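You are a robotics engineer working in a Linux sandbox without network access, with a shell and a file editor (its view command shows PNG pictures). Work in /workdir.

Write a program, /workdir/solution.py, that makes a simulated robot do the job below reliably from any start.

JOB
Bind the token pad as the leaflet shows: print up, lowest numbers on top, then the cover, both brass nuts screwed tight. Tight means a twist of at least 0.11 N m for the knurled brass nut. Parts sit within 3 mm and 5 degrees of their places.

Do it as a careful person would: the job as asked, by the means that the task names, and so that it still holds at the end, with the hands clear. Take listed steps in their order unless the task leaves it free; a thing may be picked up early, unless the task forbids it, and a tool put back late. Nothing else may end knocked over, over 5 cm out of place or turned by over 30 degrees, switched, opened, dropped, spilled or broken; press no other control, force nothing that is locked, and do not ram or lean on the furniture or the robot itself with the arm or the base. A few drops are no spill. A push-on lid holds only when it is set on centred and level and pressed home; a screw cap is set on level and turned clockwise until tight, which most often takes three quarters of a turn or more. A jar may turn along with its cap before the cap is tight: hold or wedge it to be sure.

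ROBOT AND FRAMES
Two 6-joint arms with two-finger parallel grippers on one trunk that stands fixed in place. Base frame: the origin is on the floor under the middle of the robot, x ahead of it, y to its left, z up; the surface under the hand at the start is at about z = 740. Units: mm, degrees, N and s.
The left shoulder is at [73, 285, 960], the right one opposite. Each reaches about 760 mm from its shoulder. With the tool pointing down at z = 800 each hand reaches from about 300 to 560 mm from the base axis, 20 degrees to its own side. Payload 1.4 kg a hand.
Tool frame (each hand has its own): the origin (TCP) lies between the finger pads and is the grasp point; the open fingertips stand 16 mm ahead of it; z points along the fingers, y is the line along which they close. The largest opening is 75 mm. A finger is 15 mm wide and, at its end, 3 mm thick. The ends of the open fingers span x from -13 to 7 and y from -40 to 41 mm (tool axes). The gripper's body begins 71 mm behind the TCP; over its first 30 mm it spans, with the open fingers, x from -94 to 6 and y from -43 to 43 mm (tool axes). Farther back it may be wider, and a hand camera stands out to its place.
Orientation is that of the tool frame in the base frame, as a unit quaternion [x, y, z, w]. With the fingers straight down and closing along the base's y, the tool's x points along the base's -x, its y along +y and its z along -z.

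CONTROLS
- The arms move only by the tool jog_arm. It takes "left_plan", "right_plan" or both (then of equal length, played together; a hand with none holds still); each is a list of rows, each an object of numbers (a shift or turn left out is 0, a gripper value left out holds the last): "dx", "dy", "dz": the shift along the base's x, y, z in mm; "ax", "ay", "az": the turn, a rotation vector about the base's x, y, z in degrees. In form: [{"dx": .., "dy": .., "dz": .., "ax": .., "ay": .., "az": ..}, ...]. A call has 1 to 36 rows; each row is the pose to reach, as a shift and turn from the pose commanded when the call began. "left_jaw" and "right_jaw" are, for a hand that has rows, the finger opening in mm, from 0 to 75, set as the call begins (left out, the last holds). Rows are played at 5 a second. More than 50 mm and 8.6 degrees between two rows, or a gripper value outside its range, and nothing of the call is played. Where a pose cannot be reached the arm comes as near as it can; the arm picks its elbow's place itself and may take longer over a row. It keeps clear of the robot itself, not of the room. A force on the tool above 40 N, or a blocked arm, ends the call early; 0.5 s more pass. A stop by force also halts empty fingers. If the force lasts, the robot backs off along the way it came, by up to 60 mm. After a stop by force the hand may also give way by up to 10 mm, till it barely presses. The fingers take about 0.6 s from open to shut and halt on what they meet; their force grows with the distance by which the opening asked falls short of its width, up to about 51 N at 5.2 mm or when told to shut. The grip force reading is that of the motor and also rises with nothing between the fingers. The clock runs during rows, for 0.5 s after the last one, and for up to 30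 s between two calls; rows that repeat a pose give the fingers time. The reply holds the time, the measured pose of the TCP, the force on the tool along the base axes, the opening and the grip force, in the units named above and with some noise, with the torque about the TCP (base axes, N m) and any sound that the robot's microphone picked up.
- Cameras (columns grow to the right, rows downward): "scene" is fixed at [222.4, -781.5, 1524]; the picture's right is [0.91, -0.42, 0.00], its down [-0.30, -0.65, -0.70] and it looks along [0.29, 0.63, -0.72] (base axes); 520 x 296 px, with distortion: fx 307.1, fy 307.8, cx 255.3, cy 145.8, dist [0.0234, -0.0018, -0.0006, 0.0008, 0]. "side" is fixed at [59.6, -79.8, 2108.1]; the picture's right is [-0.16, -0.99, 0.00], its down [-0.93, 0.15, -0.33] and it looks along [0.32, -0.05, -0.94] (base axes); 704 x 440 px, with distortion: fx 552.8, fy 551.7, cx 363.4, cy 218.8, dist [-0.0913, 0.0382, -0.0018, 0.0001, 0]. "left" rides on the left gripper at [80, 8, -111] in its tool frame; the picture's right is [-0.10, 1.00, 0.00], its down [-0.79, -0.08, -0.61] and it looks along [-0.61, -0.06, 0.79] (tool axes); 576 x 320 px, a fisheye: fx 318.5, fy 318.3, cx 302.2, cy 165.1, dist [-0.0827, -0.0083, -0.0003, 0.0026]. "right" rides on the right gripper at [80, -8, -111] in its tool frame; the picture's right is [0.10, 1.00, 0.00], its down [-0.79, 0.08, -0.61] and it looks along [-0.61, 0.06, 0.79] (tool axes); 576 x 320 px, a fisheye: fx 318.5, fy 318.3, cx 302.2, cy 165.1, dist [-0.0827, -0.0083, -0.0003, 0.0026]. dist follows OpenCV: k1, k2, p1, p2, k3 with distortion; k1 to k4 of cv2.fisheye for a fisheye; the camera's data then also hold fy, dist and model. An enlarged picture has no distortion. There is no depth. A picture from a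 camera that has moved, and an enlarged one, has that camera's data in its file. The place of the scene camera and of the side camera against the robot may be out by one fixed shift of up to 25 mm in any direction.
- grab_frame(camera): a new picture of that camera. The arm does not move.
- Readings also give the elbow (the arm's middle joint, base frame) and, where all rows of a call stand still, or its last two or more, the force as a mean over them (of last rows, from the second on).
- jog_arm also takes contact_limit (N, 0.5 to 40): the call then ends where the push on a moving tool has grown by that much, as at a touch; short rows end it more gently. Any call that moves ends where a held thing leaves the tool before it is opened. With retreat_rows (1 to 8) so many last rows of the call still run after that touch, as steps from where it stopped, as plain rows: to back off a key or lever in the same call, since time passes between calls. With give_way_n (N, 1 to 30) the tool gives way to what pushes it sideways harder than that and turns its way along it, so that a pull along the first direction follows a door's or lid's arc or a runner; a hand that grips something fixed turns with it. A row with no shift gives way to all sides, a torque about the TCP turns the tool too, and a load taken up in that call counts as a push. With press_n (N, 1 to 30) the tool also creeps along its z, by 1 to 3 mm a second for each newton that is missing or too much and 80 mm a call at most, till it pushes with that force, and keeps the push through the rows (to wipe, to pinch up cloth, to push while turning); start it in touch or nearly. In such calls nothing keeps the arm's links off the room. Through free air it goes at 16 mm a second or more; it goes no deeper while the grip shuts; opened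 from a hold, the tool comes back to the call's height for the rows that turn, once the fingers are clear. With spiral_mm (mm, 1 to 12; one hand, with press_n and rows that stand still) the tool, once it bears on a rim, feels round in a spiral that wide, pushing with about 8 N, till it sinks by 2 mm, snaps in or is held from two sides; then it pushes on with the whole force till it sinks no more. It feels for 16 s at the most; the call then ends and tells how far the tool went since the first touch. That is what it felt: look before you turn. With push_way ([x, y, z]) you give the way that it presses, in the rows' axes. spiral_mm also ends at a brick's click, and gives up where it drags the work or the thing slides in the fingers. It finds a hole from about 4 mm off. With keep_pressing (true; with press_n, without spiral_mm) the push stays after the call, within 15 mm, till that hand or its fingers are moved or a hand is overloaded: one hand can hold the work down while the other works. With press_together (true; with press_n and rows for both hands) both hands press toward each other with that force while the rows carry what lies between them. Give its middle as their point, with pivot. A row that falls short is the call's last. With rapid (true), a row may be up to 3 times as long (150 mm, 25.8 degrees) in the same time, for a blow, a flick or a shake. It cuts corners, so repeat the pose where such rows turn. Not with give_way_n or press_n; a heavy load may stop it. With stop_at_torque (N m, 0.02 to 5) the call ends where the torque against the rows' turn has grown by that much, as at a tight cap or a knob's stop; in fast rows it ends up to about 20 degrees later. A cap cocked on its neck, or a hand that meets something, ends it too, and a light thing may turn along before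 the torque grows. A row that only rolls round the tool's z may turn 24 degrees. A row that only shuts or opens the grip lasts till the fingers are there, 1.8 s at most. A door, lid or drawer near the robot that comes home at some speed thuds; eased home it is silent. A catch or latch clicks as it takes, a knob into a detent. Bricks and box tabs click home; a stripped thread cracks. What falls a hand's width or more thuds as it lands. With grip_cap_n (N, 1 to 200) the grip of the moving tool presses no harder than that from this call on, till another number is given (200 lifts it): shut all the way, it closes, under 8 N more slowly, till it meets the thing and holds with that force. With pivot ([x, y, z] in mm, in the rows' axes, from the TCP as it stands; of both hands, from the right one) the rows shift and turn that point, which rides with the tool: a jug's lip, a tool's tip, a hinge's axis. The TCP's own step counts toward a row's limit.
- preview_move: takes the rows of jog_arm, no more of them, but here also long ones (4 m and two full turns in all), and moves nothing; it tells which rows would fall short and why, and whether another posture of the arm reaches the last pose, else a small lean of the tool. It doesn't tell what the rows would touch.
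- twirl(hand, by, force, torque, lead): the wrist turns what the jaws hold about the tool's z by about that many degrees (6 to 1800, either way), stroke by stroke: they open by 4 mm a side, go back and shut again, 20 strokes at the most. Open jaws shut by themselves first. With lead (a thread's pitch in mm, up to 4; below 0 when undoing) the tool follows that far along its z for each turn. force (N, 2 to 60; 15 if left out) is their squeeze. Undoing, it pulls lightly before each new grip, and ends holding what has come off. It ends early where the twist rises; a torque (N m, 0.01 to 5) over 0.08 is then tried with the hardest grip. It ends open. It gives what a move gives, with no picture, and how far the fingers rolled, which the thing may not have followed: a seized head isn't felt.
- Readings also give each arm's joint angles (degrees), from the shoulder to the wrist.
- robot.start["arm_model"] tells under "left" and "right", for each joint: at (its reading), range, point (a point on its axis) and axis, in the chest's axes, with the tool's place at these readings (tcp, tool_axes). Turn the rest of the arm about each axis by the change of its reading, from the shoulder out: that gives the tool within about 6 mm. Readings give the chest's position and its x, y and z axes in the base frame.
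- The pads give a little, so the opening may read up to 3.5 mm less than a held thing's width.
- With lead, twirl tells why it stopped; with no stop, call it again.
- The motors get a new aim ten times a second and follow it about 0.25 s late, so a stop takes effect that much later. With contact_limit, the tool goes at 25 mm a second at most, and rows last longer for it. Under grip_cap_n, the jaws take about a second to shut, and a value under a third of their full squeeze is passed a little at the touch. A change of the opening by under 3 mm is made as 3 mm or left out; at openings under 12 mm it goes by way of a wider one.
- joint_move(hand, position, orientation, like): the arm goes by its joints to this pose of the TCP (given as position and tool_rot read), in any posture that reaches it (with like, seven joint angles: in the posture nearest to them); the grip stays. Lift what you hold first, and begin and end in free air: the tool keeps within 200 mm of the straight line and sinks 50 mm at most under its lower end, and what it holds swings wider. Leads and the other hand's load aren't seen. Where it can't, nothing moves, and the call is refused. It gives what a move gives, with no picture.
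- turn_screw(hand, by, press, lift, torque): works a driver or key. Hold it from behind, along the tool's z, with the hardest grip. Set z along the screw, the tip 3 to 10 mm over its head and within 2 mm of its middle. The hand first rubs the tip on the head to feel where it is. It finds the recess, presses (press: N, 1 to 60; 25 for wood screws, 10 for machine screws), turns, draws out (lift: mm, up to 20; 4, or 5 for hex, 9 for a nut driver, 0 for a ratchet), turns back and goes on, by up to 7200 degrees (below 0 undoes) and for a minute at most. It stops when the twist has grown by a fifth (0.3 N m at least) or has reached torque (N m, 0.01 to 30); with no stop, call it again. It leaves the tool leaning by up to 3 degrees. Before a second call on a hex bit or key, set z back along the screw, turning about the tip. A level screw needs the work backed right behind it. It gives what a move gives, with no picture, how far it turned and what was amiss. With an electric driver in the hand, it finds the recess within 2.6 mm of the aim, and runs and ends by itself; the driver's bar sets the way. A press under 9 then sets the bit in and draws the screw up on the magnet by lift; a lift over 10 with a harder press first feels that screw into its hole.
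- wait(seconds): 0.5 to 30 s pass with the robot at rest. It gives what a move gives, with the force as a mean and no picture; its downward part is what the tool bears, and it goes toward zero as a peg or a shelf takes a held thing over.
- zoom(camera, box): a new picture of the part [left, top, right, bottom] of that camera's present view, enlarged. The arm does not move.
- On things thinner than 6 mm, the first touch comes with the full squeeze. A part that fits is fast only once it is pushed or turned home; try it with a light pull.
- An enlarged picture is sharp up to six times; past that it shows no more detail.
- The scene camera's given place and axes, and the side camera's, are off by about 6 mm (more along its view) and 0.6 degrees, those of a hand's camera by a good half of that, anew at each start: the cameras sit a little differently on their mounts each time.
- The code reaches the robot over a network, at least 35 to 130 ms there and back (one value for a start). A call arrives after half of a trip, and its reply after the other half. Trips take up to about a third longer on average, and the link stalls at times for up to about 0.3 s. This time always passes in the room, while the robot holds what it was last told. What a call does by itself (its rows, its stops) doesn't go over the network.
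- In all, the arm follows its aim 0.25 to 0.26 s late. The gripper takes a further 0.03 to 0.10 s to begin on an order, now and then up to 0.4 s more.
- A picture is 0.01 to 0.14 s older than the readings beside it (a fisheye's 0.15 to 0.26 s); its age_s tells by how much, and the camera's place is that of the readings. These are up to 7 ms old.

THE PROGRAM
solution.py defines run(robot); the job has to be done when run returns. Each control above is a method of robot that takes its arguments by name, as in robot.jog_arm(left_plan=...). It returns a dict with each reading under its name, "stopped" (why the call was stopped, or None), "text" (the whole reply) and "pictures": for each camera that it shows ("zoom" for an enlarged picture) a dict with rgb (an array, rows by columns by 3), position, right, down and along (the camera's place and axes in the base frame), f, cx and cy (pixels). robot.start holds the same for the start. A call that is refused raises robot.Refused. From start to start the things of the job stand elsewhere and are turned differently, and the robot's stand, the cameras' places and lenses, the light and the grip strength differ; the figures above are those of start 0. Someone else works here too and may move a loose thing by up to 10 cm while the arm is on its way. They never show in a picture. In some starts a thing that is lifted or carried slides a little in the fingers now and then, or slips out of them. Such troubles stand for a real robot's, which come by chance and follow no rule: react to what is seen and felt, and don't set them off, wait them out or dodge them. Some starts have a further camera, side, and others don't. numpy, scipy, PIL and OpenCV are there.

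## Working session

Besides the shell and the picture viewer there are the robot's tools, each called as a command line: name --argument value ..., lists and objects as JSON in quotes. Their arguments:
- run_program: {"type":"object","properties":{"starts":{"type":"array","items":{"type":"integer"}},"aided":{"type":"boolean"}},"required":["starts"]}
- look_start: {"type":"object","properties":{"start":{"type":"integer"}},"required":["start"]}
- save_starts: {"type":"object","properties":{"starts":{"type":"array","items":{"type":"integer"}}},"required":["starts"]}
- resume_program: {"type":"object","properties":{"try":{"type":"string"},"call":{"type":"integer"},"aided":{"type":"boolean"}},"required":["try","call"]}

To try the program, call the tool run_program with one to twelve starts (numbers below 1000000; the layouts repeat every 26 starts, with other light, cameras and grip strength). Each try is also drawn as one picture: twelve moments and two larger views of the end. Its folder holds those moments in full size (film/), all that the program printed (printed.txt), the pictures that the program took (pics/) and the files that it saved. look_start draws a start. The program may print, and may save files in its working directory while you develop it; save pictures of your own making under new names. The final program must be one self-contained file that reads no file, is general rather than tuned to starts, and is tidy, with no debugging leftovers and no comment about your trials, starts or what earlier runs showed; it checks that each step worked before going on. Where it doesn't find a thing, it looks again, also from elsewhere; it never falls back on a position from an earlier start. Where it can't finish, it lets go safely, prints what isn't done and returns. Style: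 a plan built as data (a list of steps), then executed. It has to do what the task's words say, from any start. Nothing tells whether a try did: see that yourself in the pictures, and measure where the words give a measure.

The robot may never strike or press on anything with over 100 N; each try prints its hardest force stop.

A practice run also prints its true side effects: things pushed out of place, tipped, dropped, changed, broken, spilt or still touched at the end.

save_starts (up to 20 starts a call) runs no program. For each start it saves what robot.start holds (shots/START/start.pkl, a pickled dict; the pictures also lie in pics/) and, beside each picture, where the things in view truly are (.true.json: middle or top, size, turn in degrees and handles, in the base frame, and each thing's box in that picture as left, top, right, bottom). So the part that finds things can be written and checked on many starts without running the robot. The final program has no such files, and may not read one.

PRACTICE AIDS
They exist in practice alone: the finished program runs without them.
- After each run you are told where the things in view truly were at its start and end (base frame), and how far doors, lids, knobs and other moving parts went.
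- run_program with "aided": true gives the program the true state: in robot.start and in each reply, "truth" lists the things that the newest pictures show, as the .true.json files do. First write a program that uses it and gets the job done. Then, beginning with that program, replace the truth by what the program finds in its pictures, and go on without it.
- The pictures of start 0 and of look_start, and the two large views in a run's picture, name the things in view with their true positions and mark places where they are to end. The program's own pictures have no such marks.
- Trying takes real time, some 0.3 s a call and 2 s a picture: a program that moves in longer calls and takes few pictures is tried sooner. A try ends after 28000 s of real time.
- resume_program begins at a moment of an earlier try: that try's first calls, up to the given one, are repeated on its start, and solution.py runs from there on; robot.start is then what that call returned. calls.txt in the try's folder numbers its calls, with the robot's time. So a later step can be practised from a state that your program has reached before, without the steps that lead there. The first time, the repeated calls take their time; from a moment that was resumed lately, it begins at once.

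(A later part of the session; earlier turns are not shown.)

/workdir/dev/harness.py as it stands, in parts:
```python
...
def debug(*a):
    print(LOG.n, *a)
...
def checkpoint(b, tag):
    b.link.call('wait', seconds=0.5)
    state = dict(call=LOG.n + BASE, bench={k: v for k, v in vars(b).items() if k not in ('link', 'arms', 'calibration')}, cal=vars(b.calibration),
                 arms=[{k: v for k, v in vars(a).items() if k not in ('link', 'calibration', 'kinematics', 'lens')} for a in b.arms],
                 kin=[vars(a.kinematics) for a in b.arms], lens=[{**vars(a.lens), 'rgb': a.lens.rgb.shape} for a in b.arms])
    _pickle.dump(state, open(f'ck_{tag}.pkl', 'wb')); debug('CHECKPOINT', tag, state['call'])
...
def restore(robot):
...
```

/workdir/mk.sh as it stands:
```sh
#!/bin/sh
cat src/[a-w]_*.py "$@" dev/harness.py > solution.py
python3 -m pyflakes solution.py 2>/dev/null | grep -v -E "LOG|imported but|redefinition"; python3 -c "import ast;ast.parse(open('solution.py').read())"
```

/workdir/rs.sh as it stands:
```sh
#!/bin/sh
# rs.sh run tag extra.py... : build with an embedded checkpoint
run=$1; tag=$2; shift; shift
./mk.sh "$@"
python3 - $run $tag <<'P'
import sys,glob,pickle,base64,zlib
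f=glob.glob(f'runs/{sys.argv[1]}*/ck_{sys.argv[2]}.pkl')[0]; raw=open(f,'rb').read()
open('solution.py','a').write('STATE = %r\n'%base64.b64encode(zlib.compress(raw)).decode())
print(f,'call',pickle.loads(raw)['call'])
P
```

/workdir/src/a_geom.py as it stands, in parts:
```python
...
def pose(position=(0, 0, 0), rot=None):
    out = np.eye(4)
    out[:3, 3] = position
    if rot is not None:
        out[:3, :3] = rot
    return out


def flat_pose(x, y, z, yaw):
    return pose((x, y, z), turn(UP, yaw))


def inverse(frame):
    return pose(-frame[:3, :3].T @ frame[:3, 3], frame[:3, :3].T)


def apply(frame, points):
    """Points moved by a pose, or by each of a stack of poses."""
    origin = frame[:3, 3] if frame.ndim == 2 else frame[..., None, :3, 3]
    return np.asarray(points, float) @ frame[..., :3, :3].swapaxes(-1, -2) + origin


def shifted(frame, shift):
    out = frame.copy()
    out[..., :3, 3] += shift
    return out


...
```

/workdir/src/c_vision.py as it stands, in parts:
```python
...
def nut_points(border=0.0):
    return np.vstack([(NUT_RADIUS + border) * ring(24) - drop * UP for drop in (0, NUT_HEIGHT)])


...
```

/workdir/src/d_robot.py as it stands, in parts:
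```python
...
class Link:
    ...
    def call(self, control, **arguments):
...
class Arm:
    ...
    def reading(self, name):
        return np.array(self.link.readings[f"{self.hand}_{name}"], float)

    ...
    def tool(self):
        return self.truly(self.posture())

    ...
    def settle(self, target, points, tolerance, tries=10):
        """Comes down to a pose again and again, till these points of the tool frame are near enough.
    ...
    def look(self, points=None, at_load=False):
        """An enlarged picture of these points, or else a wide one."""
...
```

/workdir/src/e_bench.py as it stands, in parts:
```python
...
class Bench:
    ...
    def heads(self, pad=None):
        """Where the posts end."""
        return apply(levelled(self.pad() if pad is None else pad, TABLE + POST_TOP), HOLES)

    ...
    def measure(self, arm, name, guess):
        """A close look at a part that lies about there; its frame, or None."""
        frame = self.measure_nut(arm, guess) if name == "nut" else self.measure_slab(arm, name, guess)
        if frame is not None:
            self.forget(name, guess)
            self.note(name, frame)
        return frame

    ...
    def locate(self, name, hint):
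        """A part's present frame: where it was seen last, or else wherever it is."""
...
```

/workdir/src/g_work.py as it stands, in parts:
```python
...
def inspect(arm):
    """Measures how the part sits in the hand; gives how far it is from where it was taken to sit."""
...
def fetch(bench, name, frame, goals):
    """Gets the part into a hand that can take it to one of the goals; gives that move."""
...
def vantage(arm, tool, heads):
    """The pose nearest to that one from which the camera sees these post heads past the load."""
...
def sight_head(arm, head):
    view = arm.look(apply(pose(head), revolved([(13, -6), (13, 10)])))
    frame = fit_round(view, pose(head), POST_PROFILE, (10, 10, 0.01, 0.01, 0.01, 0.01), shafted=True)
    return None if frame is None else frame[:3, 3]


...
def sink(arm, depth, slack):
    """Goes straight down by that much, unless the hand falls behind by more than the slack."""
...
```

```bash
cd /workdir && cat src/d_robot.py src/e_bench.py
```

```text
# ------------------------------------------------------------- calibration

class Trouble(Exception):
    """A step didn't go as planned."""


class Calibration:
    """Kalman filter over the errors of both arms' readings and the places of the slabs that they see."""

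    # joint offsets, the sag of four joints, shift and tilt of the arm's foot, turn of the camera
    SPREAD = [0.7, 1.2, 1.0, 3.0, 1.5, 3.0] + [1.0, 1.0, 3.0, 1.0] + [10, 4, 3] + [0.8, 0.4] + [0.3, 0.3, 0.3]
    NOISE = np.array([1.0, 1.0, 0.6, 0.2, 0.2, 0.25])

    def __init__(self):
        size = len(self.SPREAD)
        self.slots = {hand: size * i + np.arange(size) for i, hand in enumerate(HANDS)}
        self.slots.update({name: 2 * size + 3 * i + np.arange(3) for i, name in enumerate(THICKNESS)})
        self.covariance = np.diag(np.square(self.SPREAD * 2 + [0.0] * 3 * len(THICKNESS)))
        self.state = np.zeros(len(self.covariance))
        self.placed = set()

    def observe(self, arm, view, name, fit, level):
        """Takes in a slab seen lying level with its top at that height; one that has moved starts anew."""
        in_tool = inverse(arm.truly(view.posture)) @ fit.frame
        noise = 4 * fit.covariance + np.diag(self.NOISE ** 2)
        own, place = self.slots[arm.hand], self.slots[name]
        used = np.concatenate([own, place])

        def misfit(values):
            seen = arm.truly(view.posture, values[:-3]) @ in_tool
            return difference(seen, flat_pose(*values[-3:-1], level, values[-1]))

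        for anew in ([False, True] if name in self.placed else [True]):
            state, covariance = self.state.copy(), self.covariance.copy()
            if anew:
                state[place] = *fit.frame[:2, 3], yaw_of(fit.frame)
                covariance[place] = covariance[:, place] = 0
                covariance[place, place] = 300.0 ** 2
            estimate, slopes = state, np.zeros((6, len(state)))
            for _ in range(3):
                error = misfit(estimate[used])
                slopes[:, used] = np.transpose([misfit(estimate[used] + step) - error
                                                for step in 0.01 * np.eye(len(used))]) / 0.01
                error = error + slopes @ (state - estimate)
                weight = np.linalg.inv(slopes @ covariance @ slopes.T + noise)
                gain = covariance @ slopes.T @ weight
                estimate = state - gain @ error
            debug('cal', arm.hand, name, anew, error, round(error @ weight @ error, 1))
            if error @ weight @ error < 22:
                self.state, self.covariance = estimate, covariance - gain @ slopes @ covariance
                self.covariance = (self.covariance + self.covariance.T) / 2
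                self.placed.add(name)
                return


# -------------------------------------------------------------------- arms

OPEN = 75.0
SAFE = TABLE + POST_TOP + 17
STAND_FRONT = 152.0
FINGERTIP = np.array([5.5, 1.65, 14.2])
CAMERA_HULL = np.array([(x, y, z) for x, z in ((98, -108), (68, -92), (0, -150), (90, -140)) for y in (-28, 28)], float)


def approach(start, end, count):
    """Rows that wait at one pose, go evenly to the other and wait there."""
    return [between(start, end, i / count) for i in range(count + 1)] + [end]


class Link:
    """The robot and its latest readings."""

    def __init__(self, robot):
        self.robot, self.readings, self.still = robot, robot.start, False

    def call(self, control, **arguments):
        try:
            reply = getattr(self.robot, control)(**arguments)
        except self.robot.Refused as refusal:
            raise Trouble(f"{control} was refused: {refusal}") from None
        if "left_position" in reply:
            self.readings, self.still = reply, False
        return reply


class Arm:
    """One arm with its camera. Poses are true ones, as far as the calibration knows them."""

    def __init__(self, link, hand, calibration):
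        start = link.robot.start
        self.link, self.hand, self.calibration = link, hand, calibration
        self.side = 1 if hand == "left" else -1
        self.kinematics = Kinematics(start["arm_model"][hand], np.array(start["chest position"]))
        self.lens = View(start["pictures"][hand])
        self.lens.pose = inverse(self.read_pose()) @ self.lens.pose
        self.mount_shift, self.cast = np.zeros(3), None
        self.carry(None)

    def carry(self, name, held=None):
        """Notes what the hand holds, and its frame in the tool's."""
        self.part, self.held = name, held
        self.load = np.zeros((0, 3)) if name is None else apply(held, body_of(name))

    def has_hold(self):
        expected = 2 * NUT_RADIUS if self.part == "nut" else WIDTH
        return -5 < self.reading("width") - expected < 9 and self.reading("grip_force") > 4

    def reading(self, name):
        return np.array(self.link.readings[f"{self.hand}_{name}"], float)

    def read_pose(self):
        return pose(self.reading("position"), Rotation.from_quat(self.reading("tool_rot")).as_matrix())

    def posture(self):
        return self.kinematics.solve(self.read_pose())

    def errors(self):
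        return self.calibration.state[self.calibration.slots[self.hand]]

    @staticmethod
    def bends(posture, errors):
        bends = errors[:6] + np.sin(np.radians(posture)) * np.pad(errors[6:10], 1)
        bends[..., 1:4] = np.cumsum(bends[..., 1:4], -1)
        return bends

    def foot(self, errors):
        base = self.kinematics.base
        return pose(base + errors[10:13], from_rotvec([*errors[13:15], 0])) @ pose(-base)

    def truly(self, posture, errors=None):
        """Where the tool is while the motors read this posture."""
        errors = self.errors() if errors is None else errors
        tool = self.kinematics.forward(posture + self.bends(posture, errors))
        return self.foot(errors) @ tool @ pose(rot=from_rotvec(errors[15:]))

    def posture_for(self, frames):
        """What the motors read while the tool is at these poses."""
        errors = self.errors()
        true = self.kinematics.solve(inverse(self.foot(errors)) @ frames @ pose(rot=from_rotvec(-errors[15:])))
        return true - self.bends(true - self.bends(true, errors), errors)

    def margin(self, frames):
        """How well the arm keeps from its limits at these poses, and the camera from the robot's stand."""
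        camera = apply(frames, CAMERA_HULL)
        room = (camera[..., 0] - STAND_FRONT + 0.6 * np.maximum(camera[..., 2] - 820, 0)).min(-1)
        return np.minimum(self.kinematics.margin(self.posture_for(frames)), room / 2)

    def tool(self):
        return self.truly(self.posture())

    def azimuth(self, point):
        offset = np.asarray(point)[:2] - self.kinematics.base[:2]
        return np.degrees(np.arctan2(offset[1], offset[0]))

    def radial(self, azimuth, radius, height, pitch):
        """A tool pose in the arm's own plane; azimuths count toward the other arm."""
        yaw = -self.side * azimuth
        return pointing((self.kinematics.base + radius * heading(yaw)) * [1, 1, 0] + height * UP, yaw, pitch)

    def raised(self, frames, floor=SAFE):
        """The poses, lifted till the hand and its load are above that height."""
        points = np.vstack([*gripper_hulls(OPEN), CAMERA_HULL, self.load])
        lowest = apply(frames, points)[..., 2].min(-1)
        return shifted(frames, np.maximum(floor - lowest, 0)[..., None] * UP)

    # ---- motion

    def play(self, frames, jaw=None, **options):
        """Goes through the poses, a row each; what the tool trails its command by is made up for."""
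        start = self.read_pose()
        rows = [dict(zip(("dx", "dy", "dz", "ax", "ay", "az"),
                         difference(self.kinematics.forward(posture), start).round(3).tolist()))
                for posture in self.posture_for(np.array(frames))]
        if jaw is not None:
            options[f"{self.hand}_jaw"] = float(jaw)
        reply = self.link.call("jog_arm", **{f"{self.hand}_plan": rows}, **options)
        if "out of reach" in reply["text"]:
            debug('SHORT', [l for l in reply["text"].splitlines() if "out of reach" in l])
        if reply["stopped"]:
            debug('STOPPED', reply["stopped"])
        if self.part and not self.has_hold():
            raise Trouble(f"the {self.part} slipped from the {self.hand} hand")
        return reply["stopped"]

    def straight(self, target, step=15.0, **options):
        start = self.tool()
        change = difference(target, start)
        count = int(min(np.ceil(max(np.linalg.norm(change[:3]) / step, np.linalg.norm(change[3:]) / 5, 1)), 34))
        return self.play([between(start, target, (i + 1) / count) for i in range(count)] + [target], **options)

    def jaws(self, opening, **options):
        """Sets the fingers and waits for them; gives the opening that they reached."""
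        self.play([self.tool()] * 6, opening, **options)
        return float(self.reading("width"))

    def backed_off(self, target, lift):
        """A pose from which every joint comes to the target from its usual side, taking up its play."""
        return self.truly(self.posture_for(shifted(target, lift * UP)) + [2.0, 0, 0, 0, 1.8, 1.8])

    def rise(self):
        target = self.raised(self.tool(), SAFE + 4)
        if target[2, 3] > self.tool()[2, 3] + 8:
            if self.margin(target) < -3:
                target = shifted(target, -15 * heading(self.azimuth(target[:3, 3])))
            self.straight(target)

    def travel(self, target):
        """Goes by the joints to a pose, above all that stands on the table."""
        if self.margin(target) < -2:
            raise Trouble(f"the {self.hand} hand can't reach that far")
        for _ in range(4):
            self.rise()
            near = self.backed_off(target, 18)
            start, end = self.posture(), self.posture_for(near)
            path = np.array([self.truly(start + share * (end - start)) for share in np.linspace(0, 1, 161)])
            path = self.raised(path, SAFE - 4)
            rows = np.cumsum([0] + [max(np.linalg.norm(step[:3]) / 40, np.linalg.norm(step[3:]) / 7)
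                                    for step in map(difference, path[1:], path)])
            shares = np.linspace(0, 1, int(1.3 * rows[-1]) + 3)[1:]
            eased = shares - 0.3 * np.sin(2 * np.pi * shares) / (2 * np.pi)
            frames = [*path[np.searchsorted(rows, eased * rows[-1]).clip(0, 160)], *approach(near, target, 4)]
            stopped = any(self.play(frames[i:i + 36]) for i in range(0, len(frames), 36))
            miss = difference(self.tool(), target)
            if not stopped and np.linalg.norm(miss[:3]) < 12 and np.linalg.norm(miss[3:]) < 3 and miss[2] > -5:
                return
            debug('travel miss', miss)
        raise Trouble(f"the {self.hand} hand doesn't get to where it should")

    def settle(self, target, points, tolerance, tries=10):
        """Comes down to a pose again and again, till these points of the tool frame are near enough.
        The joints stick and slip, so each time they start well back and arrive from the same side."""
        swing = True
        for attempt in range(tries):
            tool = self.tool()
            aim = target if swing else shifted(tool, 0.7 * (apply(target, points) - apply(tool, points)).mean(0))
            above, aside = shifted(aim, 26 * UP), self.backed_off(aim, 26)
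            frames = [between(tool, above, 0.4), between(tool, above, 0.8), above]
            if swing:
                frames += [aside, *approach(aside, shifted(aim, 8 * UP), 3), above]
            self.play(frames + approach(above, aim, 7))
            miss = apply(self.tool(), points) - apply(target, points)
            debug('settle', swing, miss.ravel())
            allowed = tolerance * (1 + attempt / tries)
            if np.linalg.norm(miss[:, :2], axis=1).max() < allowed and abs(miss[:, 2].mean()) < 1.0 + allowed:
                return
            overshot = -miss.mean(0) @ heading(self.posture()[0] + 90)
            turned = difference(self.tool(), target)[3:]
            swing = overshot > 0.7 * allowed or abs(turned[2]) > 0.7 * allowed or np.linalg.norm(turned) > 0.9

    # ---- the camera

    def hold_still(self):
        for _ in range(4):
            if self.link.still:
                return
            before = self.read_pose()
            self.link.call("wait", seconds=0.5)
            self.link.still = distance(before, self.read_pose()) < 0.6

    def look(self, points=None, at_load=False):
        """An enlarged picture of these points, or else a wide one."""
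        self.hold_still()
        tool, middle, half = self.tool(), np.zeros(2), 0.95
        if points is not None:
            local = apply(inverse(tool @ shifted(self.lens.pose, self.mount_shift)), points)
            flat = np.clip(local[:, :2] / np.maximum(local[:, 2:], 20), -1.3, 1.3)
            middle = (flat.min(0) + flat.max(0)) / 2
            middle[1] = np.clip(middle[1], -0.52, 0.5)
            half = np.clip(abs(flat - middle).max() + 0.03, 0.1, half)
        ends = self.lens.project(apply(self.lens.pose, [[*(middle + [side * half, 0]), 1] for side in (-1, 1)]))
        height, width = self.lens.rgb.shape[:2]
        left = int(np.clip(ends[0, 0], 0, width - 50))
        right = int(np.clip(ends[1, 0], left + 48, width - 1))
        row = int(np.clip(ends[:, 1].mean(), 11, height - 12))
        view = View(self.link.call("zoom", camera=self.hand, box=[left, row - 10, right, row + 10])["pictures"]["zoom"])
        view.posture, view.in_tool = self.posture(), inverse(self.read_pose()) @ view.pose
        hulls = gripper_hulls(float(self.reading("width"))) + ([self.load] if len(self.load) and not at_load else [])
        self.cast = read_colours(self.place(view), self.cast, [apply(tool, hull) for hull in hulls]).cast
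        debug_view(self, view, hulls)
        return view

    def place(self, view):
        """Gives a view its pose by the present calibration."""
        view.pose = self.truly(view.posture) @ shifted(view.in_tool, self.mount_shift)
        return view

    def sight_fingertips(self):
        """How far the camera sits from its given place, by where the open fingertips show; None if unclear."""
        tips = np.array([(FINGERTIP + [0, self.reading("width") / 2, 0]) * [1, side, 1] for side in (-1, 1)])
        tool = self.tool()
        view = self.look(apply(tool, tips * [1, 1.7, 1]))
        pixels = [fingertip(view, tool @ pose(tip)) for tip in tips]
        if any(pixel is None for pixel in pixels):
            return None
        rays = np.array([view.ray(pixel) for pixel in pixels]) @ tool[:3, :3]
        across = np.eye(3) - rays[:, :, None] * rays[:, None]
        eye, misfit = np.linalg.lstsq(np.vstack(across), (across @ tips[:, :, None]).ravel(), rcond=None)[:2]
        debug('tips', self.hand, eye - view.in_tool[:3, 3], misfit)
        return eye - view.in_tool[:3, 3] if misfit[0] < 0.6 else None

    def calibrate_camera(self):
        shifts = []
        for azimuth, radius in itertools.product((25, 40, 10, 32), (330, 380, 290)):
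            self.travel(self.radial(azimuth, radius, 900, 0))
            shift = self.sight_fingertips()
            if shift is None:
                continue
            agreeing = [other for other in shifts if np.linalg.norm(other - shift) < 0.8]
            shifts.append(shift)
            self.mount_shift = np.mean(agreeing + [shift], 0) if agreeing else np.median(shifts, 0)
            if agreeing:
                return
        if not shifts:
            raise Trouble(f"the {self.hand} camera doesn't make out its fingertips")


# ----------------------------------------------------------- the workplace

WADS = ("blue", "green", "yellow", "pink")
REST = np.array([112.0, 40.0, 14.0])
LOOKOUTS = ((0, 270, 990, -5), (55, 270, 990, 0), (45, 340, 1000, 22), (15, 340, 1000, 22), (-20, 330, 1000, 22))


def top_points(length, width):
    return table_grid((0, 0), (1, 1), 1 / 12, 0)[:, ::3].reshape(-1, 3) * [length / 2, width / 2, 1]


class Bench:
    """Both arms, and what is known of the things on the table."""

    def __init__(self, robot):
        self.link, self.calibration = Link(robot), Calibration()
        self.arms = [Arm(self.link, hand, self.calibration) for hand in HANDS]
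        self.slabs, self.nuts, self.rests = {}, [], []
        self.stack, self.capped = ["board"], []

    def level(self, name):
        """The height at which a part's top is expected."""
        if name == "nut":
            return TABLE + NUT_HEIGHT
        if name in self.stack:
            return TABLE + sum(THICKNESS[below] for below in self.stack[:self.stack.index(name) + 1])
        raised = name == "cover" and (name not in self.slabs or self.slabs[name][2, 3] > TABLE + 10)
        return TABLE + THICKNESS[name] + raised * REST[2]

    def pad(self, above=0.0):
        """The frame of the pad's top, or one that much higher."""
        return levelled(self.slabs[self.stack[-1]], self.level(self.stack[-1]) + above)

    def heads(self, pad=None):
        """Where the posts end."""
        return apply(levelled(self.pad() if pad is None else pad, TABLE + POST_TOP), HOLES)

    def note(self, name, frame):
        if name == "nut":
            self.nuts = [other for other in self.nuts if distance(other, frame) > 21] + [frame]
            return
        self.slabs[name] = frame
        if name == "cover" and name not in self.stack and abs(frame[2, 3] - TABLE - REST[2] - THICKNESS[name]) < 5:
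            self.rests = [other for other in self.rests if distance(other, frame) > 21] + [frame]

    def forget(self, name, frame):
        self.slabs.pop(name, None)
        self.nuts = [other for other in self.nuts if name != "nut" or distance(other, frame) > 21]

    def obstacles(self, name, frame):
        """Points on all that stands on the table, but for the part that lies at this frame."""
        points = [apply(other, top_points(LENGTH, WIDTH)) for kind, other in self.slabs.items() if kind != name]
        points += [apply(other, nut_points()) for other in self.nuts if name != "nut" or distance(other, frame) > 21]
        points += [apply(rest, top_points(*REST[:2])) - THICKNESS["cover"] * UP for rest in self.rests
                   if name != "cover" or distance(rest, frame) > 21]
        if name != "board" and self.stack[-1] in self.slabs:
            points += [self.heads() - drop * UP for drop in np.arange(0, POST_TOP, 5)]
        return np.vstack([np.zeros((0, 3)), *points])

    def park(self, arm):
        parked = arm.radial(*LOOKOUTS[-1])
        if distance(arm.tool(), parked) > 30:
            arm.travel(parked)

    def go(self, arm, target):
        """Travels there, with the other arm out of the way."""
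        self.park(next(other for other in self.arms if other is not arm))
        arm.travel(target)

    # ---- looking

    def measure(self, arm, name, guess):
        """A close look at a part that lies about there; its frame, or None."""
        frame = self.measure_nut(arm, guess) if name == "nut" else self.measure_slab(arm, name, guess)
        if frame is not None:
            self.forget(name, guess)
            self.note(name, frame)
        return frame

    def measure_nut(self, arm, guess):
        guess = pose((*guess[:2, 3], self.level("nut")), guess[:3, :3])
        for _ in range(2):
            view = arm.look(apply(guess, nut_points(22)))
            frame = fit_round(view, guess, NUT_PROFILE, (30, 30, 0.05, 0.05, 0.05, 0.05))
            if frame is None or distance(frame, guess) < 12:
                break
            guess = frame
        return frame

    def measure_slab(self, arm, name, guess):
        for _ in range(2):
            view = arm.look(apply(guess, slab_corners(22, (0, 30 if name == "board" else 0))))
            places = search_slab(view, name, guess[2, 3], guess[:2, 3], (170, 170))
            if not places:
                return None
            guess = min((place for place, _ in places), key=lambda place: distance(place, guess))
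            fit = fit_slab(view, name, guess, (60, 60, 30, 6, 6, 20), 48)
            frame, clarity = facing(view, name, fit.frame)
            fit = fit_slab(view, name, frame, (60, 60, 30, 6, 6, 20), 8)
            debug_fit(arm, view, name, fit, places[0][1], clarity)
            if fit.good and clarity > 0.25:
                in_camera = inverse(view.pose) @ fit.frame
                if name != "cover" or name in self.stack:
                    self.calibration.observe(arm, view, name, fit, self.level(name))
                return arm.place(view).pose @ in_camera
            if view.shows(view.project(apply(guess, slab_corners()))).all():
                break
        return None

    def scan(self, arm, names):
        """Looks for these parts in a wide picture from where the arm is; gives the frames found, by name."""
        view, found = arm.look(), {}
        for name in names:
            if name == "nut":
                guesses = search_nuts(arm.place(view))
                self.nuts = [nut for nut in self.nuts if all(distance(nut, guess) > 70 for guess in guesses)]
            else:
                guesses = [place for place, share in search_slab(arm.place(view), name, self.level(name)) if share > 0.5]
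            for guess in guesses:
                if distance(guess, view.pose) < 620 and guess[0, 3] < 790 and (name == "nut" or name not in found):
                    frame = self.measure(arm, name, guess)
                    if frame is not None:
                        found[name] = frame
        return found

    def survey(self):
        for arm in self.arms:
            self.park(arm)
        for arm in self.arms:
            arm.calibrate_camera()
            for lookout in LOOKOUTS:
                self.go(arm, arm.radial(*lookout))
                self.scan(arm, [*WADS, "board", "cover", "nut"])

    def overlooks(self, point):
        """Arms and poses from which that point shows well, best first."""
        for arm in sorted(self.arms, key=lambda arm: np.linalg.norm((point - arm.kinematics.base)[:2])):
            radius = np.linalg.norm((point - arm.kinematics.base)[:2])
            for swing, height in ((0, 900), (16, 960), (-16, 930)):
                tool = arm.radial(swing - arm.side * arm.azimuth(point), np.clip(radius - 70, 230, 470), height,
                                  np.clip((radius - 500) / 8, 0, 25))
                if radius < 800 and arm.margin(tool) > 0:
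                    yield arm, tool

    def locate(self, name, hint):
        """A part's present frame: where it was seen last, or else wherever it is."""
        for arm, tool in itertools.islice(self.overlooks(hint[:3, 3]), 3) if hint is not None else ():
            self.go(arm, tool)
            frame = self.measure(arm, name, hint)
            frame = self.scan(arm, [name]).get(name) if frame is None else frame
            if frame is not None:
                return frame
        if hint is not None:
            self.forget(name, hint)
        for arm, lookout in itertools.product(self.arms, LOOKOUTS):
            self.go(arm, arm.radial(*lookout))
            frame = self.scan(arm, [name]).get(name)
            if frame is not None:
                return frame
        raise Trouble(f"the {name} is nowhere to be seen")
```

```bash
cd /workdir && cat src/f_plan.py src/g_work.py dev/e8.py; ls dev runs
```

```text
# --------------------------------------------------------- choosing a grasp

Move = collections.namedtuple("Move", "arm grip end")
LIFT = 76.0
SPOTS = np.array([flat_pose(x, y, TABLE, yaw) for x in range(280, 541, 30) for y in range(-360, 361, 30)
                  for yaw in range(0, 360, 20)])


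def grasp_pose(offset, yaw, pitch, depth):
    """The tool in a part's frame, with the fingertips that far along its x and that deep beside it."""
    tool = pointing((0, 0, 0), yaw, pitch)
    lowest = apply(tool, [(7, 0, 16), (-8, 0, 16)])[:, 2].min()
    contact = apply(tool, (7 * np.clip(pitch / 45, -1, 1), 0, 16))
    return shifted(tool, [offset - contact[0], -contact[1], -depth - lowest])


def grasps(name, height, exact):
    """The ways to take a part with its top at that height, and how awkward each is.
    Exact ones hold it squarely and leave the camera a steep view, as the posts call for."""
    if name == "nut":
        depth = 8.5
        ways = itertools.product([0], range(0, 360, 20), [0], [0] if exact else (0, 15, 28, 38, 45))
    else:
        depth = 8.0 if name in WADS else 3.5 if exact or height < TABLE + 10 else 7.0
        ways = itertools.product(range(-20, 21, 20) if exact else range(-60, 61, 20), (0, 180),
                                 [0] if exact else (0, -14, 14, -27, 27),
                                 (-8, 0, 8, 16) if exact else (-10, 0, 10, 20, 30, 38, 45))
    ways = list(ways)
    return (np.array([grasp_pose(offset, yaw + skew, pitch, depth) for offset, yaw, skew, pitch in ways]),
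            np.array([0.3 * abs(offset) + 0.6 * abs(pitch) + 2.5 * abs(skew) for offset, _, skew, pitch in ways]))


def efforts(arms, frames, grips, lift=LIFT):
    """By arm, frame and grip: how near to its limits the arm works there; infinite where it can't."""
    tools = frames[:, None] @ grips
    margins = np.array([np.minimum(arm.margin(tools), arm.margin(shifted(tools, lift * UP)) + 4) for arm in arms])
    return np.where(margins > 4, 2.5 * np.maximum(20 - margins, 0), np.inf)


def clearance(tool, obstacles):
    """How far the open hand keeps from these points."""
    points = apply(inverse(tool), obstacles)
    return outside([*gripper_hulls(OPEN), CAMERA_HULL], points[np.linalg.norm(points, axis=1) < 230]).min(initial=99)


def free_spots(bench, name, frame):
    """Places on the table where there is room to lay the part down."""
    spots = shifted(SPOTS, (NUT_HEIGHT if name == "nut" else THICKNESS[name]) * UP)
    obstacles = bench.obstacles(name, frame)
    room = cKDTree(obstacles[:, :2]).query(
        apply(spots, [(x, 0, 0) for x in ([0] if name == "nut" else (-55, -28, 0, 28, 55))])[..., :2])[0].min(1)
    keep = room > 52
    if name != "board":
        keep &= np.linalg.norm(spots[:, None, :2, 3] - bench.heads()[:, :2], axis=2).min(1) > 110
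    return spots[keep], 0.3 * np.maximum(80 - room[keep], 0)


def best_move(bench, name, frame, ends, costs, exact):
    """The handiest way to carry a part to one of these frames, each with its own cost; None if there is none."""
    grips, awkward = grasps(name, frame[2, 3], exact)
    obstacles = bench.obstacles(name, frame)
    posts = np.vstack([HOLES + rise * UP for rise in np.arange(5, POST_TOP, 5)])
    start = awkward + efforts(bench.arms, frame[None], grips)
    usable = [i for i in np.flatnonzero(np.isfinite(start).any((0, 1))) if clearance(frame @ grips[i], obstacles) > 2.5
              and (name != "board" or clearance(grips[i], posts) > 2.5)]
    usable = sorted(usable, key=lambda i: start[:, 0, i].min())[:40]
    if not usable or not len(ends):
        return None
    total = start[..., usable] + efforts(bench.arms, ends, grips[usable]) + costs[:, None]
    for index in np.argsort(total, axis=None)[:600]:
        hand, end, way = np.unravel_index(index, total.shape)
        grip = grips[usable[way]]
        if np.isfinite(total[hand, end, way]) and (exact or clearance(ends[end] @ grip, obstacles) > 5):
            debug('move', name, exact, HANDS[hand], round(total[hand, end, way]), 'grip', grip[:3, 3], round(yaw_of(grip) + 180), round(180 - tilt_of(grip)), 'to', ends[end][:3, 3], round(yaw_of(ends[end])))
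            return Move(bench.arms[hand], grip, ends[end])
    return None


def next_move(bench, name, frame, goals):
    """The move that takes a part to one of its goals, or else to a spot from where one move will;
    and whether it is the last."""
    move = best_move(bench, name, frame, goals, np.zeros(len(goals)), True)
    if move:
        return move, True
    spots, costs = free_spots(bench, name, frame)
    grips, awkward = grasps(name, TABLE, True)
    onward = (awkward + efforts(bench.arms, spots, grips) + efforts(bench.arms, goals, grips).min(1)[:, None]).min((0, 2))
    onward = np.minimum(onward, 300 + np.linalg.norm(spots[:, :2, 3] - [330, 0], axis=1))
    return best_move(bench, name, frame, spots, costs + onward + 0.05 * distance(spots, frame), False), False


def site_costs(bench, sites):
    """How awkward it is to build the pad on a board that lies at each of these frames."""
    grips, awkward = grasps("blue", TABLE, True)
    costs = (awkward + efforts(bench.arms, shifted(sites, 10 * UP), grips, 90)).min((0, 2))
    for hole in HOLES:
        costs += efforts(bench.arms, sites @ pose(hole + POST_TOP * UP), grasps("nut", TABLE, True)[0][::3], 50).min((0, 2))
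    return costs


# ---------------------------------------------------------- handling parts

GRIP = 20.0
VANTAGES = np.array(sorted(itertools.product(range(-120, 121, 10), range(-120, 121, 10), (0, 20, 40)), key=np.linalg.norm))


def height_of(name):
    return NUT_HEIGHT if name == "nut" else THICKNESS[name]


def inspect(arm):
    """Measures how the part sits in the hand; gives how far it is from where it was taken to sit."""
    before = arm.held
    guess = arm.tool() @ before
    if arm.part == "nut":
        view = arm.look(apply(guess, nut_points(10)), at_load=True)
        frame = fit_round(view, view.pose @ inverse(view.pose) @ arm.tool() @ before, NUT_PROFILE, (6, 1, 0.05, 0.05, 0.05, 0.05))
    else:
        view = arm.look(apply(guess, slab_corners(12)), at_load=True)
        fit = fit_slab(view, arm.part, arm.tool() @ before, (30, 30, 20, 12, 12, 20), 48)
        fit = fit_slab(view, arm.part, fit.frame, (10, 10, 10, 5, 5, 5), 8)
        debug_fit(arm, view, arm.part, fit)
        frame = fit.frame if fit.good else None
    if frame is None:
        return None
    arm.carry(arm.part, inverse(arm.tool()) @ frame)
    debug('inhand', difference(inverse(before) @ arm.held, np.eye(4)))
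    return np.linalg.norm(arm.load - apply(before, body_of(arm.part)), axis=1).max()


def take(bench, name, frame, move):
    """Picks the part up, if it still lies where the move expects it."""
    arm, planned = move.arm, frame
    bench.go(arm, arm.raised(frame @ move.grip))
    for gap in (18, 0):
        frame = bench.measure(arm, name, frame)
        if frame is None or distance(frame, planned) > 14 or abs(wrap(yaw_of(frame) - yaw_of(planned))) > 7:
            raise Trouble(f"the {name} isn't where it was")
        target = frame @ move.grip
        if gap:
            arm.straight(shifted(target, gap * UP))
    miss = difference(arm.tool(), target)
    if np.linalg.norm(miss[:2]) > (1.0 if name == "nut" else 2.0) or np.linalg.norm(miss[3:]) > 1.2:
        arm.settle(shifted(target, 12 * UP), [[0, 0, 16]], 0.8 if name == "nut" else 1.6)
    arm.straight(target, 4)
    debug('at grasp', difference(arm.tool(), target), arm.reading('wrist_force'))
    if arm.tool()[2, 3] > target[2, 3] + 1.8:
        arm.straight(shifted(arm.tool(), -1.8 * UP))
    if arm.tool()[2, 3] > target[2, 3] + 4:
        raise Trouble(f"the fingers don't get down beside the {name}")
    arm.jaws(0, grip_cap_n=GRIP)
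    debug('shut', difference(arm.tool(), target), arm.reading('width'), arm.reading('grip_force'))
    squared = frame if name == "nut" else frame @ pose(rot=turn(UP, wrap(2 * yaw_of(move.grip)) / 2 * 0.7))
    arm.carry(name, inverse(arm.tool()) @ squared)
    bench.forget(name, frame)
    arm.straight(shifted(arm.tool(), 20 * UP), 5)
    arm.rise()
    inspect(arm)


def overhang(arm):
    """How far the fingertips reach below the held part."""
    tips = apply(inverse(arm.held), [(x, y, 16) for x in (-8, 7) for y in (-1, 1)])
    return -tips[:, 2].min() - height_of(arm.part)


def lower(arm, end):
    """Sets the part down at that frame and opens the hand."""
    target = shifted(end @ inverse(arm.held), max(overhang(arm), 0) * UP)
    if arm.tool()[2, 3] > target[2, 3] + 50:
        arm.straight(shifted(target, 14 * UP), 10)
    if arm.tool()[2, 3] > target[2, 3] + 1:
        arm.straight(target, 3)
    debug('lowered', difference(arm.tool(), target), arm.reading('wrist_force'))
    sink(arm, arm.tool()[2, 3] - target[2, 3] + 0.5, 3)
    arm.carry(None)
    arm.jaws(OPEN)
    arm.straight(shifted(arm.tool(), 20 * UP), 7)
    arm.rise()


def lay_down(bench, arm, end):
    """Lays the part on the table there; gives the frame at which it is then found."""
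    name = arm.part
    bench.go(arm, arm.raised(end @ inverse(arm.held)))
    inspect(arm)
    lower(arm, end)
    bench.note(name, end)
    frame = bench.measure(arm, name, end)
    return bench.locate(name, end) if frame is None else frame


def fetch(bench, name, frame, goals):
    """Gets the part into a hand that can take it to one of the goals; gives that move."""
    for _ in range(4):
        move, last = next_move(bench, name, frame, goals)
        if move is None:
            raise Trouble(f"no hand can take the {name} where it lies")
        take(bench, name, frame, move)
        if last:
            return move
        frame = lay_down(bench, move.arm, move.end)
    raise Trouble(f"the {name} doesn't come to lie handily")


def vantage(arm, tool, heads):
    """The pose nearest to that one from which the camera sees these post heads past the load."""
    tools = shifted(np.tile(tool, (len(VANTAGES), 1, 1)), VANTAGES)
    local = (heads - tools[:, None, :3, 3]) @ tool[:3, :3]
    eye = arm.lens.pose[:3, 3]
    sights = eye + np.linspace(0.2, 1, 40)[:, None, None, None] * (local - eye)
    free = outside([*gripper_hulls(float(arm.reading("width"))), arm.load], sights).min((0, 2)) > 7
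    shown = arm.lens.shows(arm.lens.project(local), 12).all(1)
    fine = np.flatnonzero(free & shown & (arm.margin(tools) > 5))
    if not len(fine):
        raise Trouble("the posts can't be seen past the hand")
    return tools[fine[0]]


def sight_head(arm, head):
    view = arm.look(apply(pose(head), revolved([(13, -6), (13, 10)])))
    frame = fit_round(view, pose(head), POST_PROFILE, (10, 10, 0.01, 0.01, 0.01, 0.01), shafted=True)
    return None if frame is None else frame[:3, 3]


def sight_posts(arm, heads):
    """A level frame midway between the posts' heads, set like the pad's; None if they aren't about there."""
    seen = [sight_head(arm, head) for head in heads]
    if any(point is None for point in seen):
        return None
    eye, span = apply(arm.tool(), arm.lens.pose[:3, 3]), seen[1] - seen[0]
    middle = eye + (np.mean(seen, 0) - eye) * np.linalg.norm(HOLES[1] - HOLES[0]) / np.linalg.norm(span)
    debug('posts', np.linalg.norm(span), middle - heads.mean(0))
    if abs(middle[2] - heads[0, 2]) > 3.5:
        return None
    return flat_pose(*middle, np.degrees(np.arctan2(span[1], span[0]))) @ pose(-HOLES.mean(0))


def sink(arm, depth, slack):
    """Goes straight down by that much, unless the hand falls behind by more than the slack."""
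    goal, behind = arm.tool()[2, 3] - depth, 0.0
    while arm.tool()[2, 3] > goal + 0.7 and behind < slack:
        before = arm.tool()
        step = np.clip(before[2, 3] - goal, 2.5, 6)
        arm.straight(shifted(before, -step * UP), 1.3)
        gained = before[2, 3] - arm.tool()[2, 3]
        behind += max(step - gained, -1)
        debug('sink', round(step, 1), difference(arm.tool(), before)[:3], arm.reading('wrist_force'))
        if gained < step / 2 and arm.reading("wrist_force")[2] > 4.5:
            break


def ease_up(arm, aside=np.zeros(3)):
    """Lifts by the few millimetres that take all weight off what lies under the hand."""
    goal = arm.tool()[2, 3] + 1.5
    for _ in range(5):
        arm.straight(shifted(arm.tool(), 4.5 * UP + aside), 2)
        aside = np.zeros(3)
        if arm.tool()[2, 3] > goal:
            break


def work_down(arm, head, seat):
    """Works the slab over the posts' ends; it catches under their threads unless it runs free."""
    def depth():
        return head - apply(arm.tool() @ arm.held, HOLES - THICKNESS[arm.part] * UP)[:, 2].max()

    for peck in range(14):
        deepest = min(head - seat - max(overhang(arm), 0), 14.5)
        sink(arm, deepest - depth(), 13 if peck else 8)
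        moved = inspect(arm)
        debug('depth', round(depth(), 1), round(deepest, 1))
        if moved is None or depth() < 3 or tilt_of(arm.tool() @ arm.held) > 3.5:
            return False
        if depth() > min(deepest - 1, 11):
            return True
        ease_up(arm, 0.8 * heading(137 * peck))
    return False


def thread(bench, arm):
    """Brings the slab's holes over the posts and a good way down on them."""
    name, top = arm.part, bench.stack[-1]
    for _ in range(5):
        over = levelled(bench.pad(), TABLE + POST_TOP + THICKNESS[name] + 18)
        bench.go(arm, vantage(arm, over @ inverse(arm.held), bench.heads()))
        if inspect(arm) is None:
            raise Trouble(f"the {name} can't be made out in the hand")
        posts = sight_posts(arm, bench.heads())
        if posts is None:
            if bench.measure(arm, top, bench.pad()) is None:
                break
            continue
        bench.slabs[top] = levelled(posts, bench.level(top))
        arm.settle(shifted(posts, (THICKNESS[name] + 4.5) * UP) @ inverse(arm.held), apply(arm.held, HOLES), 0.5)
        slid = inspect(arm)
        if slid is not None and slid < 1.2 and work_down(arm, posts[2, 3], posts[2, 3] - TABLE - POST_TOP + bench.level(top)):
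            return
        arm.straight(shifted(arm.tool(), 25 * UP), 3)
    raise Trouble(f"the {name} doesn't go onto the posts")


def stack(bench, name):
    frame = bench.locate(name, bench.slabs.get(name))
    arm = fetch(bench, name, frame, bench.pad(THICKNESS[name])[None]).arm
    thread(bench, arm)
    seat = levelled(arm.tool() @ arm.held, bench.level(bench.stack[-1]) + THICKNESS[name])
    lower(arm, seat)
    del bench.slabs[bench.stack[-1]]
    bench.stack.append(name)
    bench.note(name, seat)
    frame = bench.measure(arm, name, seat)
    debug('stacked', None if frame is None else difference(frame, seat))


def let_go(bench):
    """Empties both hands, laying down what they still hold, and lifts them clear."""
    for arm in bench.arms:
        name = arm.part
        if name:
            frame = levelled(arm.tool() @ arm.held, TABLE + height_of(name))
            if arm.has_hold():
                arm.rise()
                spots, costs = free_spots(bench, name, frame)
                costs = costs + efforts([arm], spots, inverse(arm.held)[None]).ravel() + 0.1 * distance(spots, frame)
                obstacles = bench.obstacles(name, frame)
                for spot in spots[np.argsort(costs)[:200]]:
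                    if clearance(spot @ inverse(arm.held), obstacles) > 5:
                        lay_down(bench, arm, spot)
                        break
            else:
                bench.note(name, frame)
        arm.carry(None)
        if arm.reading("width") < OPEN - 4:
            arm.jaws(OPEN)
        arm.rise()


def attempt(bench, action, *arguments):
    for number in range(6):
        try:
            if number:
                let_go(bench)
                bench.locate(bench.stack[-1], bench.slabs.get(bench.stack[-1]))
            return action(bench, *arguments)
        except Trouble as trouble:
            print(f"Trouble: {trouble}")
    raise Trouble("it went wrong again and again")

def run(robot):
    b=Bench(robot)
    b.survey(); checkpoint(b,'survey')
    debug('nuts',[n[:3,3] for n in b.nuts])
    for name in (*WADS,'cover'):
        attempt(b,stack,name); checkpoint(b,name)
dev:
col.py
common.py
draw.py
e1.py
e2.py
e3.py
e4.py
e5.py
e6.py
e7.py
e8.py
e9.py
err.pkl
harness.py
kin0.py
m1.png
m2.png
m3.png
m4.png
m5.png
meas.py
mont.py
ov.py
t.png
t_cal.py
t_err.py
t_fit.py
t_kin.py
t_plan.py
t_post0.py
t_reach.py
t_round.py
t_tip.py
tile.py
v.py
v2.py
x_common.py

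runs:
003_start0
004_start0
005_start0
006_start0
006_start6
006_start9
007_start0
007_start6
007_start9
008_start0
008_start7
009_start0
009_start17
009_start7
010_start0
010_start3
010_start6
011_start6
012_start3
012_start6
013_start0
013_start4
014_start0
015_start0
015_start4
016_start4
017_start4
018_start4
019_start4
020_start0
020_start4
020_start8
021_start0
022_start0
```

```bash
cd /workdir && cat > dev/n1.py <<'E'

def truth(tag):
    t = LOG.log[-1][2].get('truth')
    for th in t or []:
        if 'nut' in str(th.get('name')) or 'post' in str(th.get('name')) or 'cover' in str(th.get('name')): debug('TRUTH', tag, {k: v for k, v in th.items() if k != 'box'})

def run(robot):
    b = restore(robot)
    debug('nuts', [n[:3,3] for n in b.nuts], b.heads())
    head = b.heads()[0]
    frame = b.locate('nut', b.nuts[0]); truth('loc')
    goals = np.array([flat_pose(*(head + NUT_HEIGHT*UP), yaw) for yaw in range(0,360,20)])
    move = fetch(b, 'nut', frame, goals); arm = move.arm; truth('held')
    debug('held', inverse(arm.held)[:3,3], arm.held[:3,3], arm.reading('width'))
    checkpoint(b, 'nutheld')
    over = shifted(move.end, 18*UP)
    b.go(arm, vantage(arm, over @ inverse(arm.held), head[None]))
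    inspect(arm); truth('vantage')
    seen = sight_head(arm, head); debug('head', seen, head)
    b.measure(arm, 'cover', b.pad()); debug(b.heads())
    end = pose(seen + NUT_HEIGHT*UP, move.end[:3,:3])
    arm.settle(shifted(end, 4*UP) @ inverse(arm.held), arm.held[:3,3][None], 0.5)
    inspect(arm); truth('settled')
    checkpoint(b, 'nutover')
    sink(arm, 8, 6)
    inspect(arm); truth('sunk'); debug(arm.tool() @ arm.held)
    checkpoint(b, 'nutdown')
    for i in range(3):
        r = b.link.call('twirl', hand=arm.hand, by=720, force=15, torque=0.15, lead=1)
        debug(r['text']); debug(arm.tool()[:3,3])
        arm.look(apply(end, nut_points(20)), at_load=True); truth('twirled')
E
./rs.sh 020_start4 cover dev/n1.py
```

```text
runs/020_start4/ck_cover.pkl call 382
```

resume_program --try "020_start4" --call 382 --aided true

```text
start 4: the program ran to its end; ended at 646 s after 43 calls; force stops 0; side effects: vr pad nut0 is still touched; picture: runs/023_start4/film.png
truly, at the start (base frame, mm): back board middle [306.0, -128.0, 767.0], turned -129.0 degrees; blue token wad middle [628.0, 156.0, 745.0], turned -88.0 degrees; green token wad middle [553.0, -471.0, 745.0], turned 143.0 degrees; yellow token wad middle [435.0, 115.0, 745.0], turned 90.0 degrees; pink token wad middle [576.0, -175.0, 745.0], turned 118.0 degrees; red pad cover middle [610.0, -10.0, 755.0], turned -90.0 degrees; knurled brass nut middle [457.0, 386.0, 745.0], turned 126.0 degrees; knurled brass nut middle [457.0, -80.0, 745.0], turned -7.0 degrees
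truly, at the end (base frame, mm): back board middle [316.0, -135.0, 767.0], turned -128.0 degrees; blue token wad middle [316.0, -134.0, 749.0], turned -128.0 degrees; green token wad middle [317.0, -135.0, 759.0], turned -128.0 degrees; yellow token wad middle [316.0, -134.0, 769.0], turned -128.0 degrees; pink token wad middle [316.0, -134.0, 779.0], turned -128.0 degrees; red pad cover middle [316.0, -135.0, 785.0], turned -128.0 degrees; knurled brass nut middle [362.0, -104.0, 798.0], turned 42.0 degrees; knurled brass nut middle [457.0, -80.0, 745.0], turned -7.0 degrees; cover rest middle [610.0, -10.0, 747.0], turned -90.0 degrees
real 72 calls 43
```

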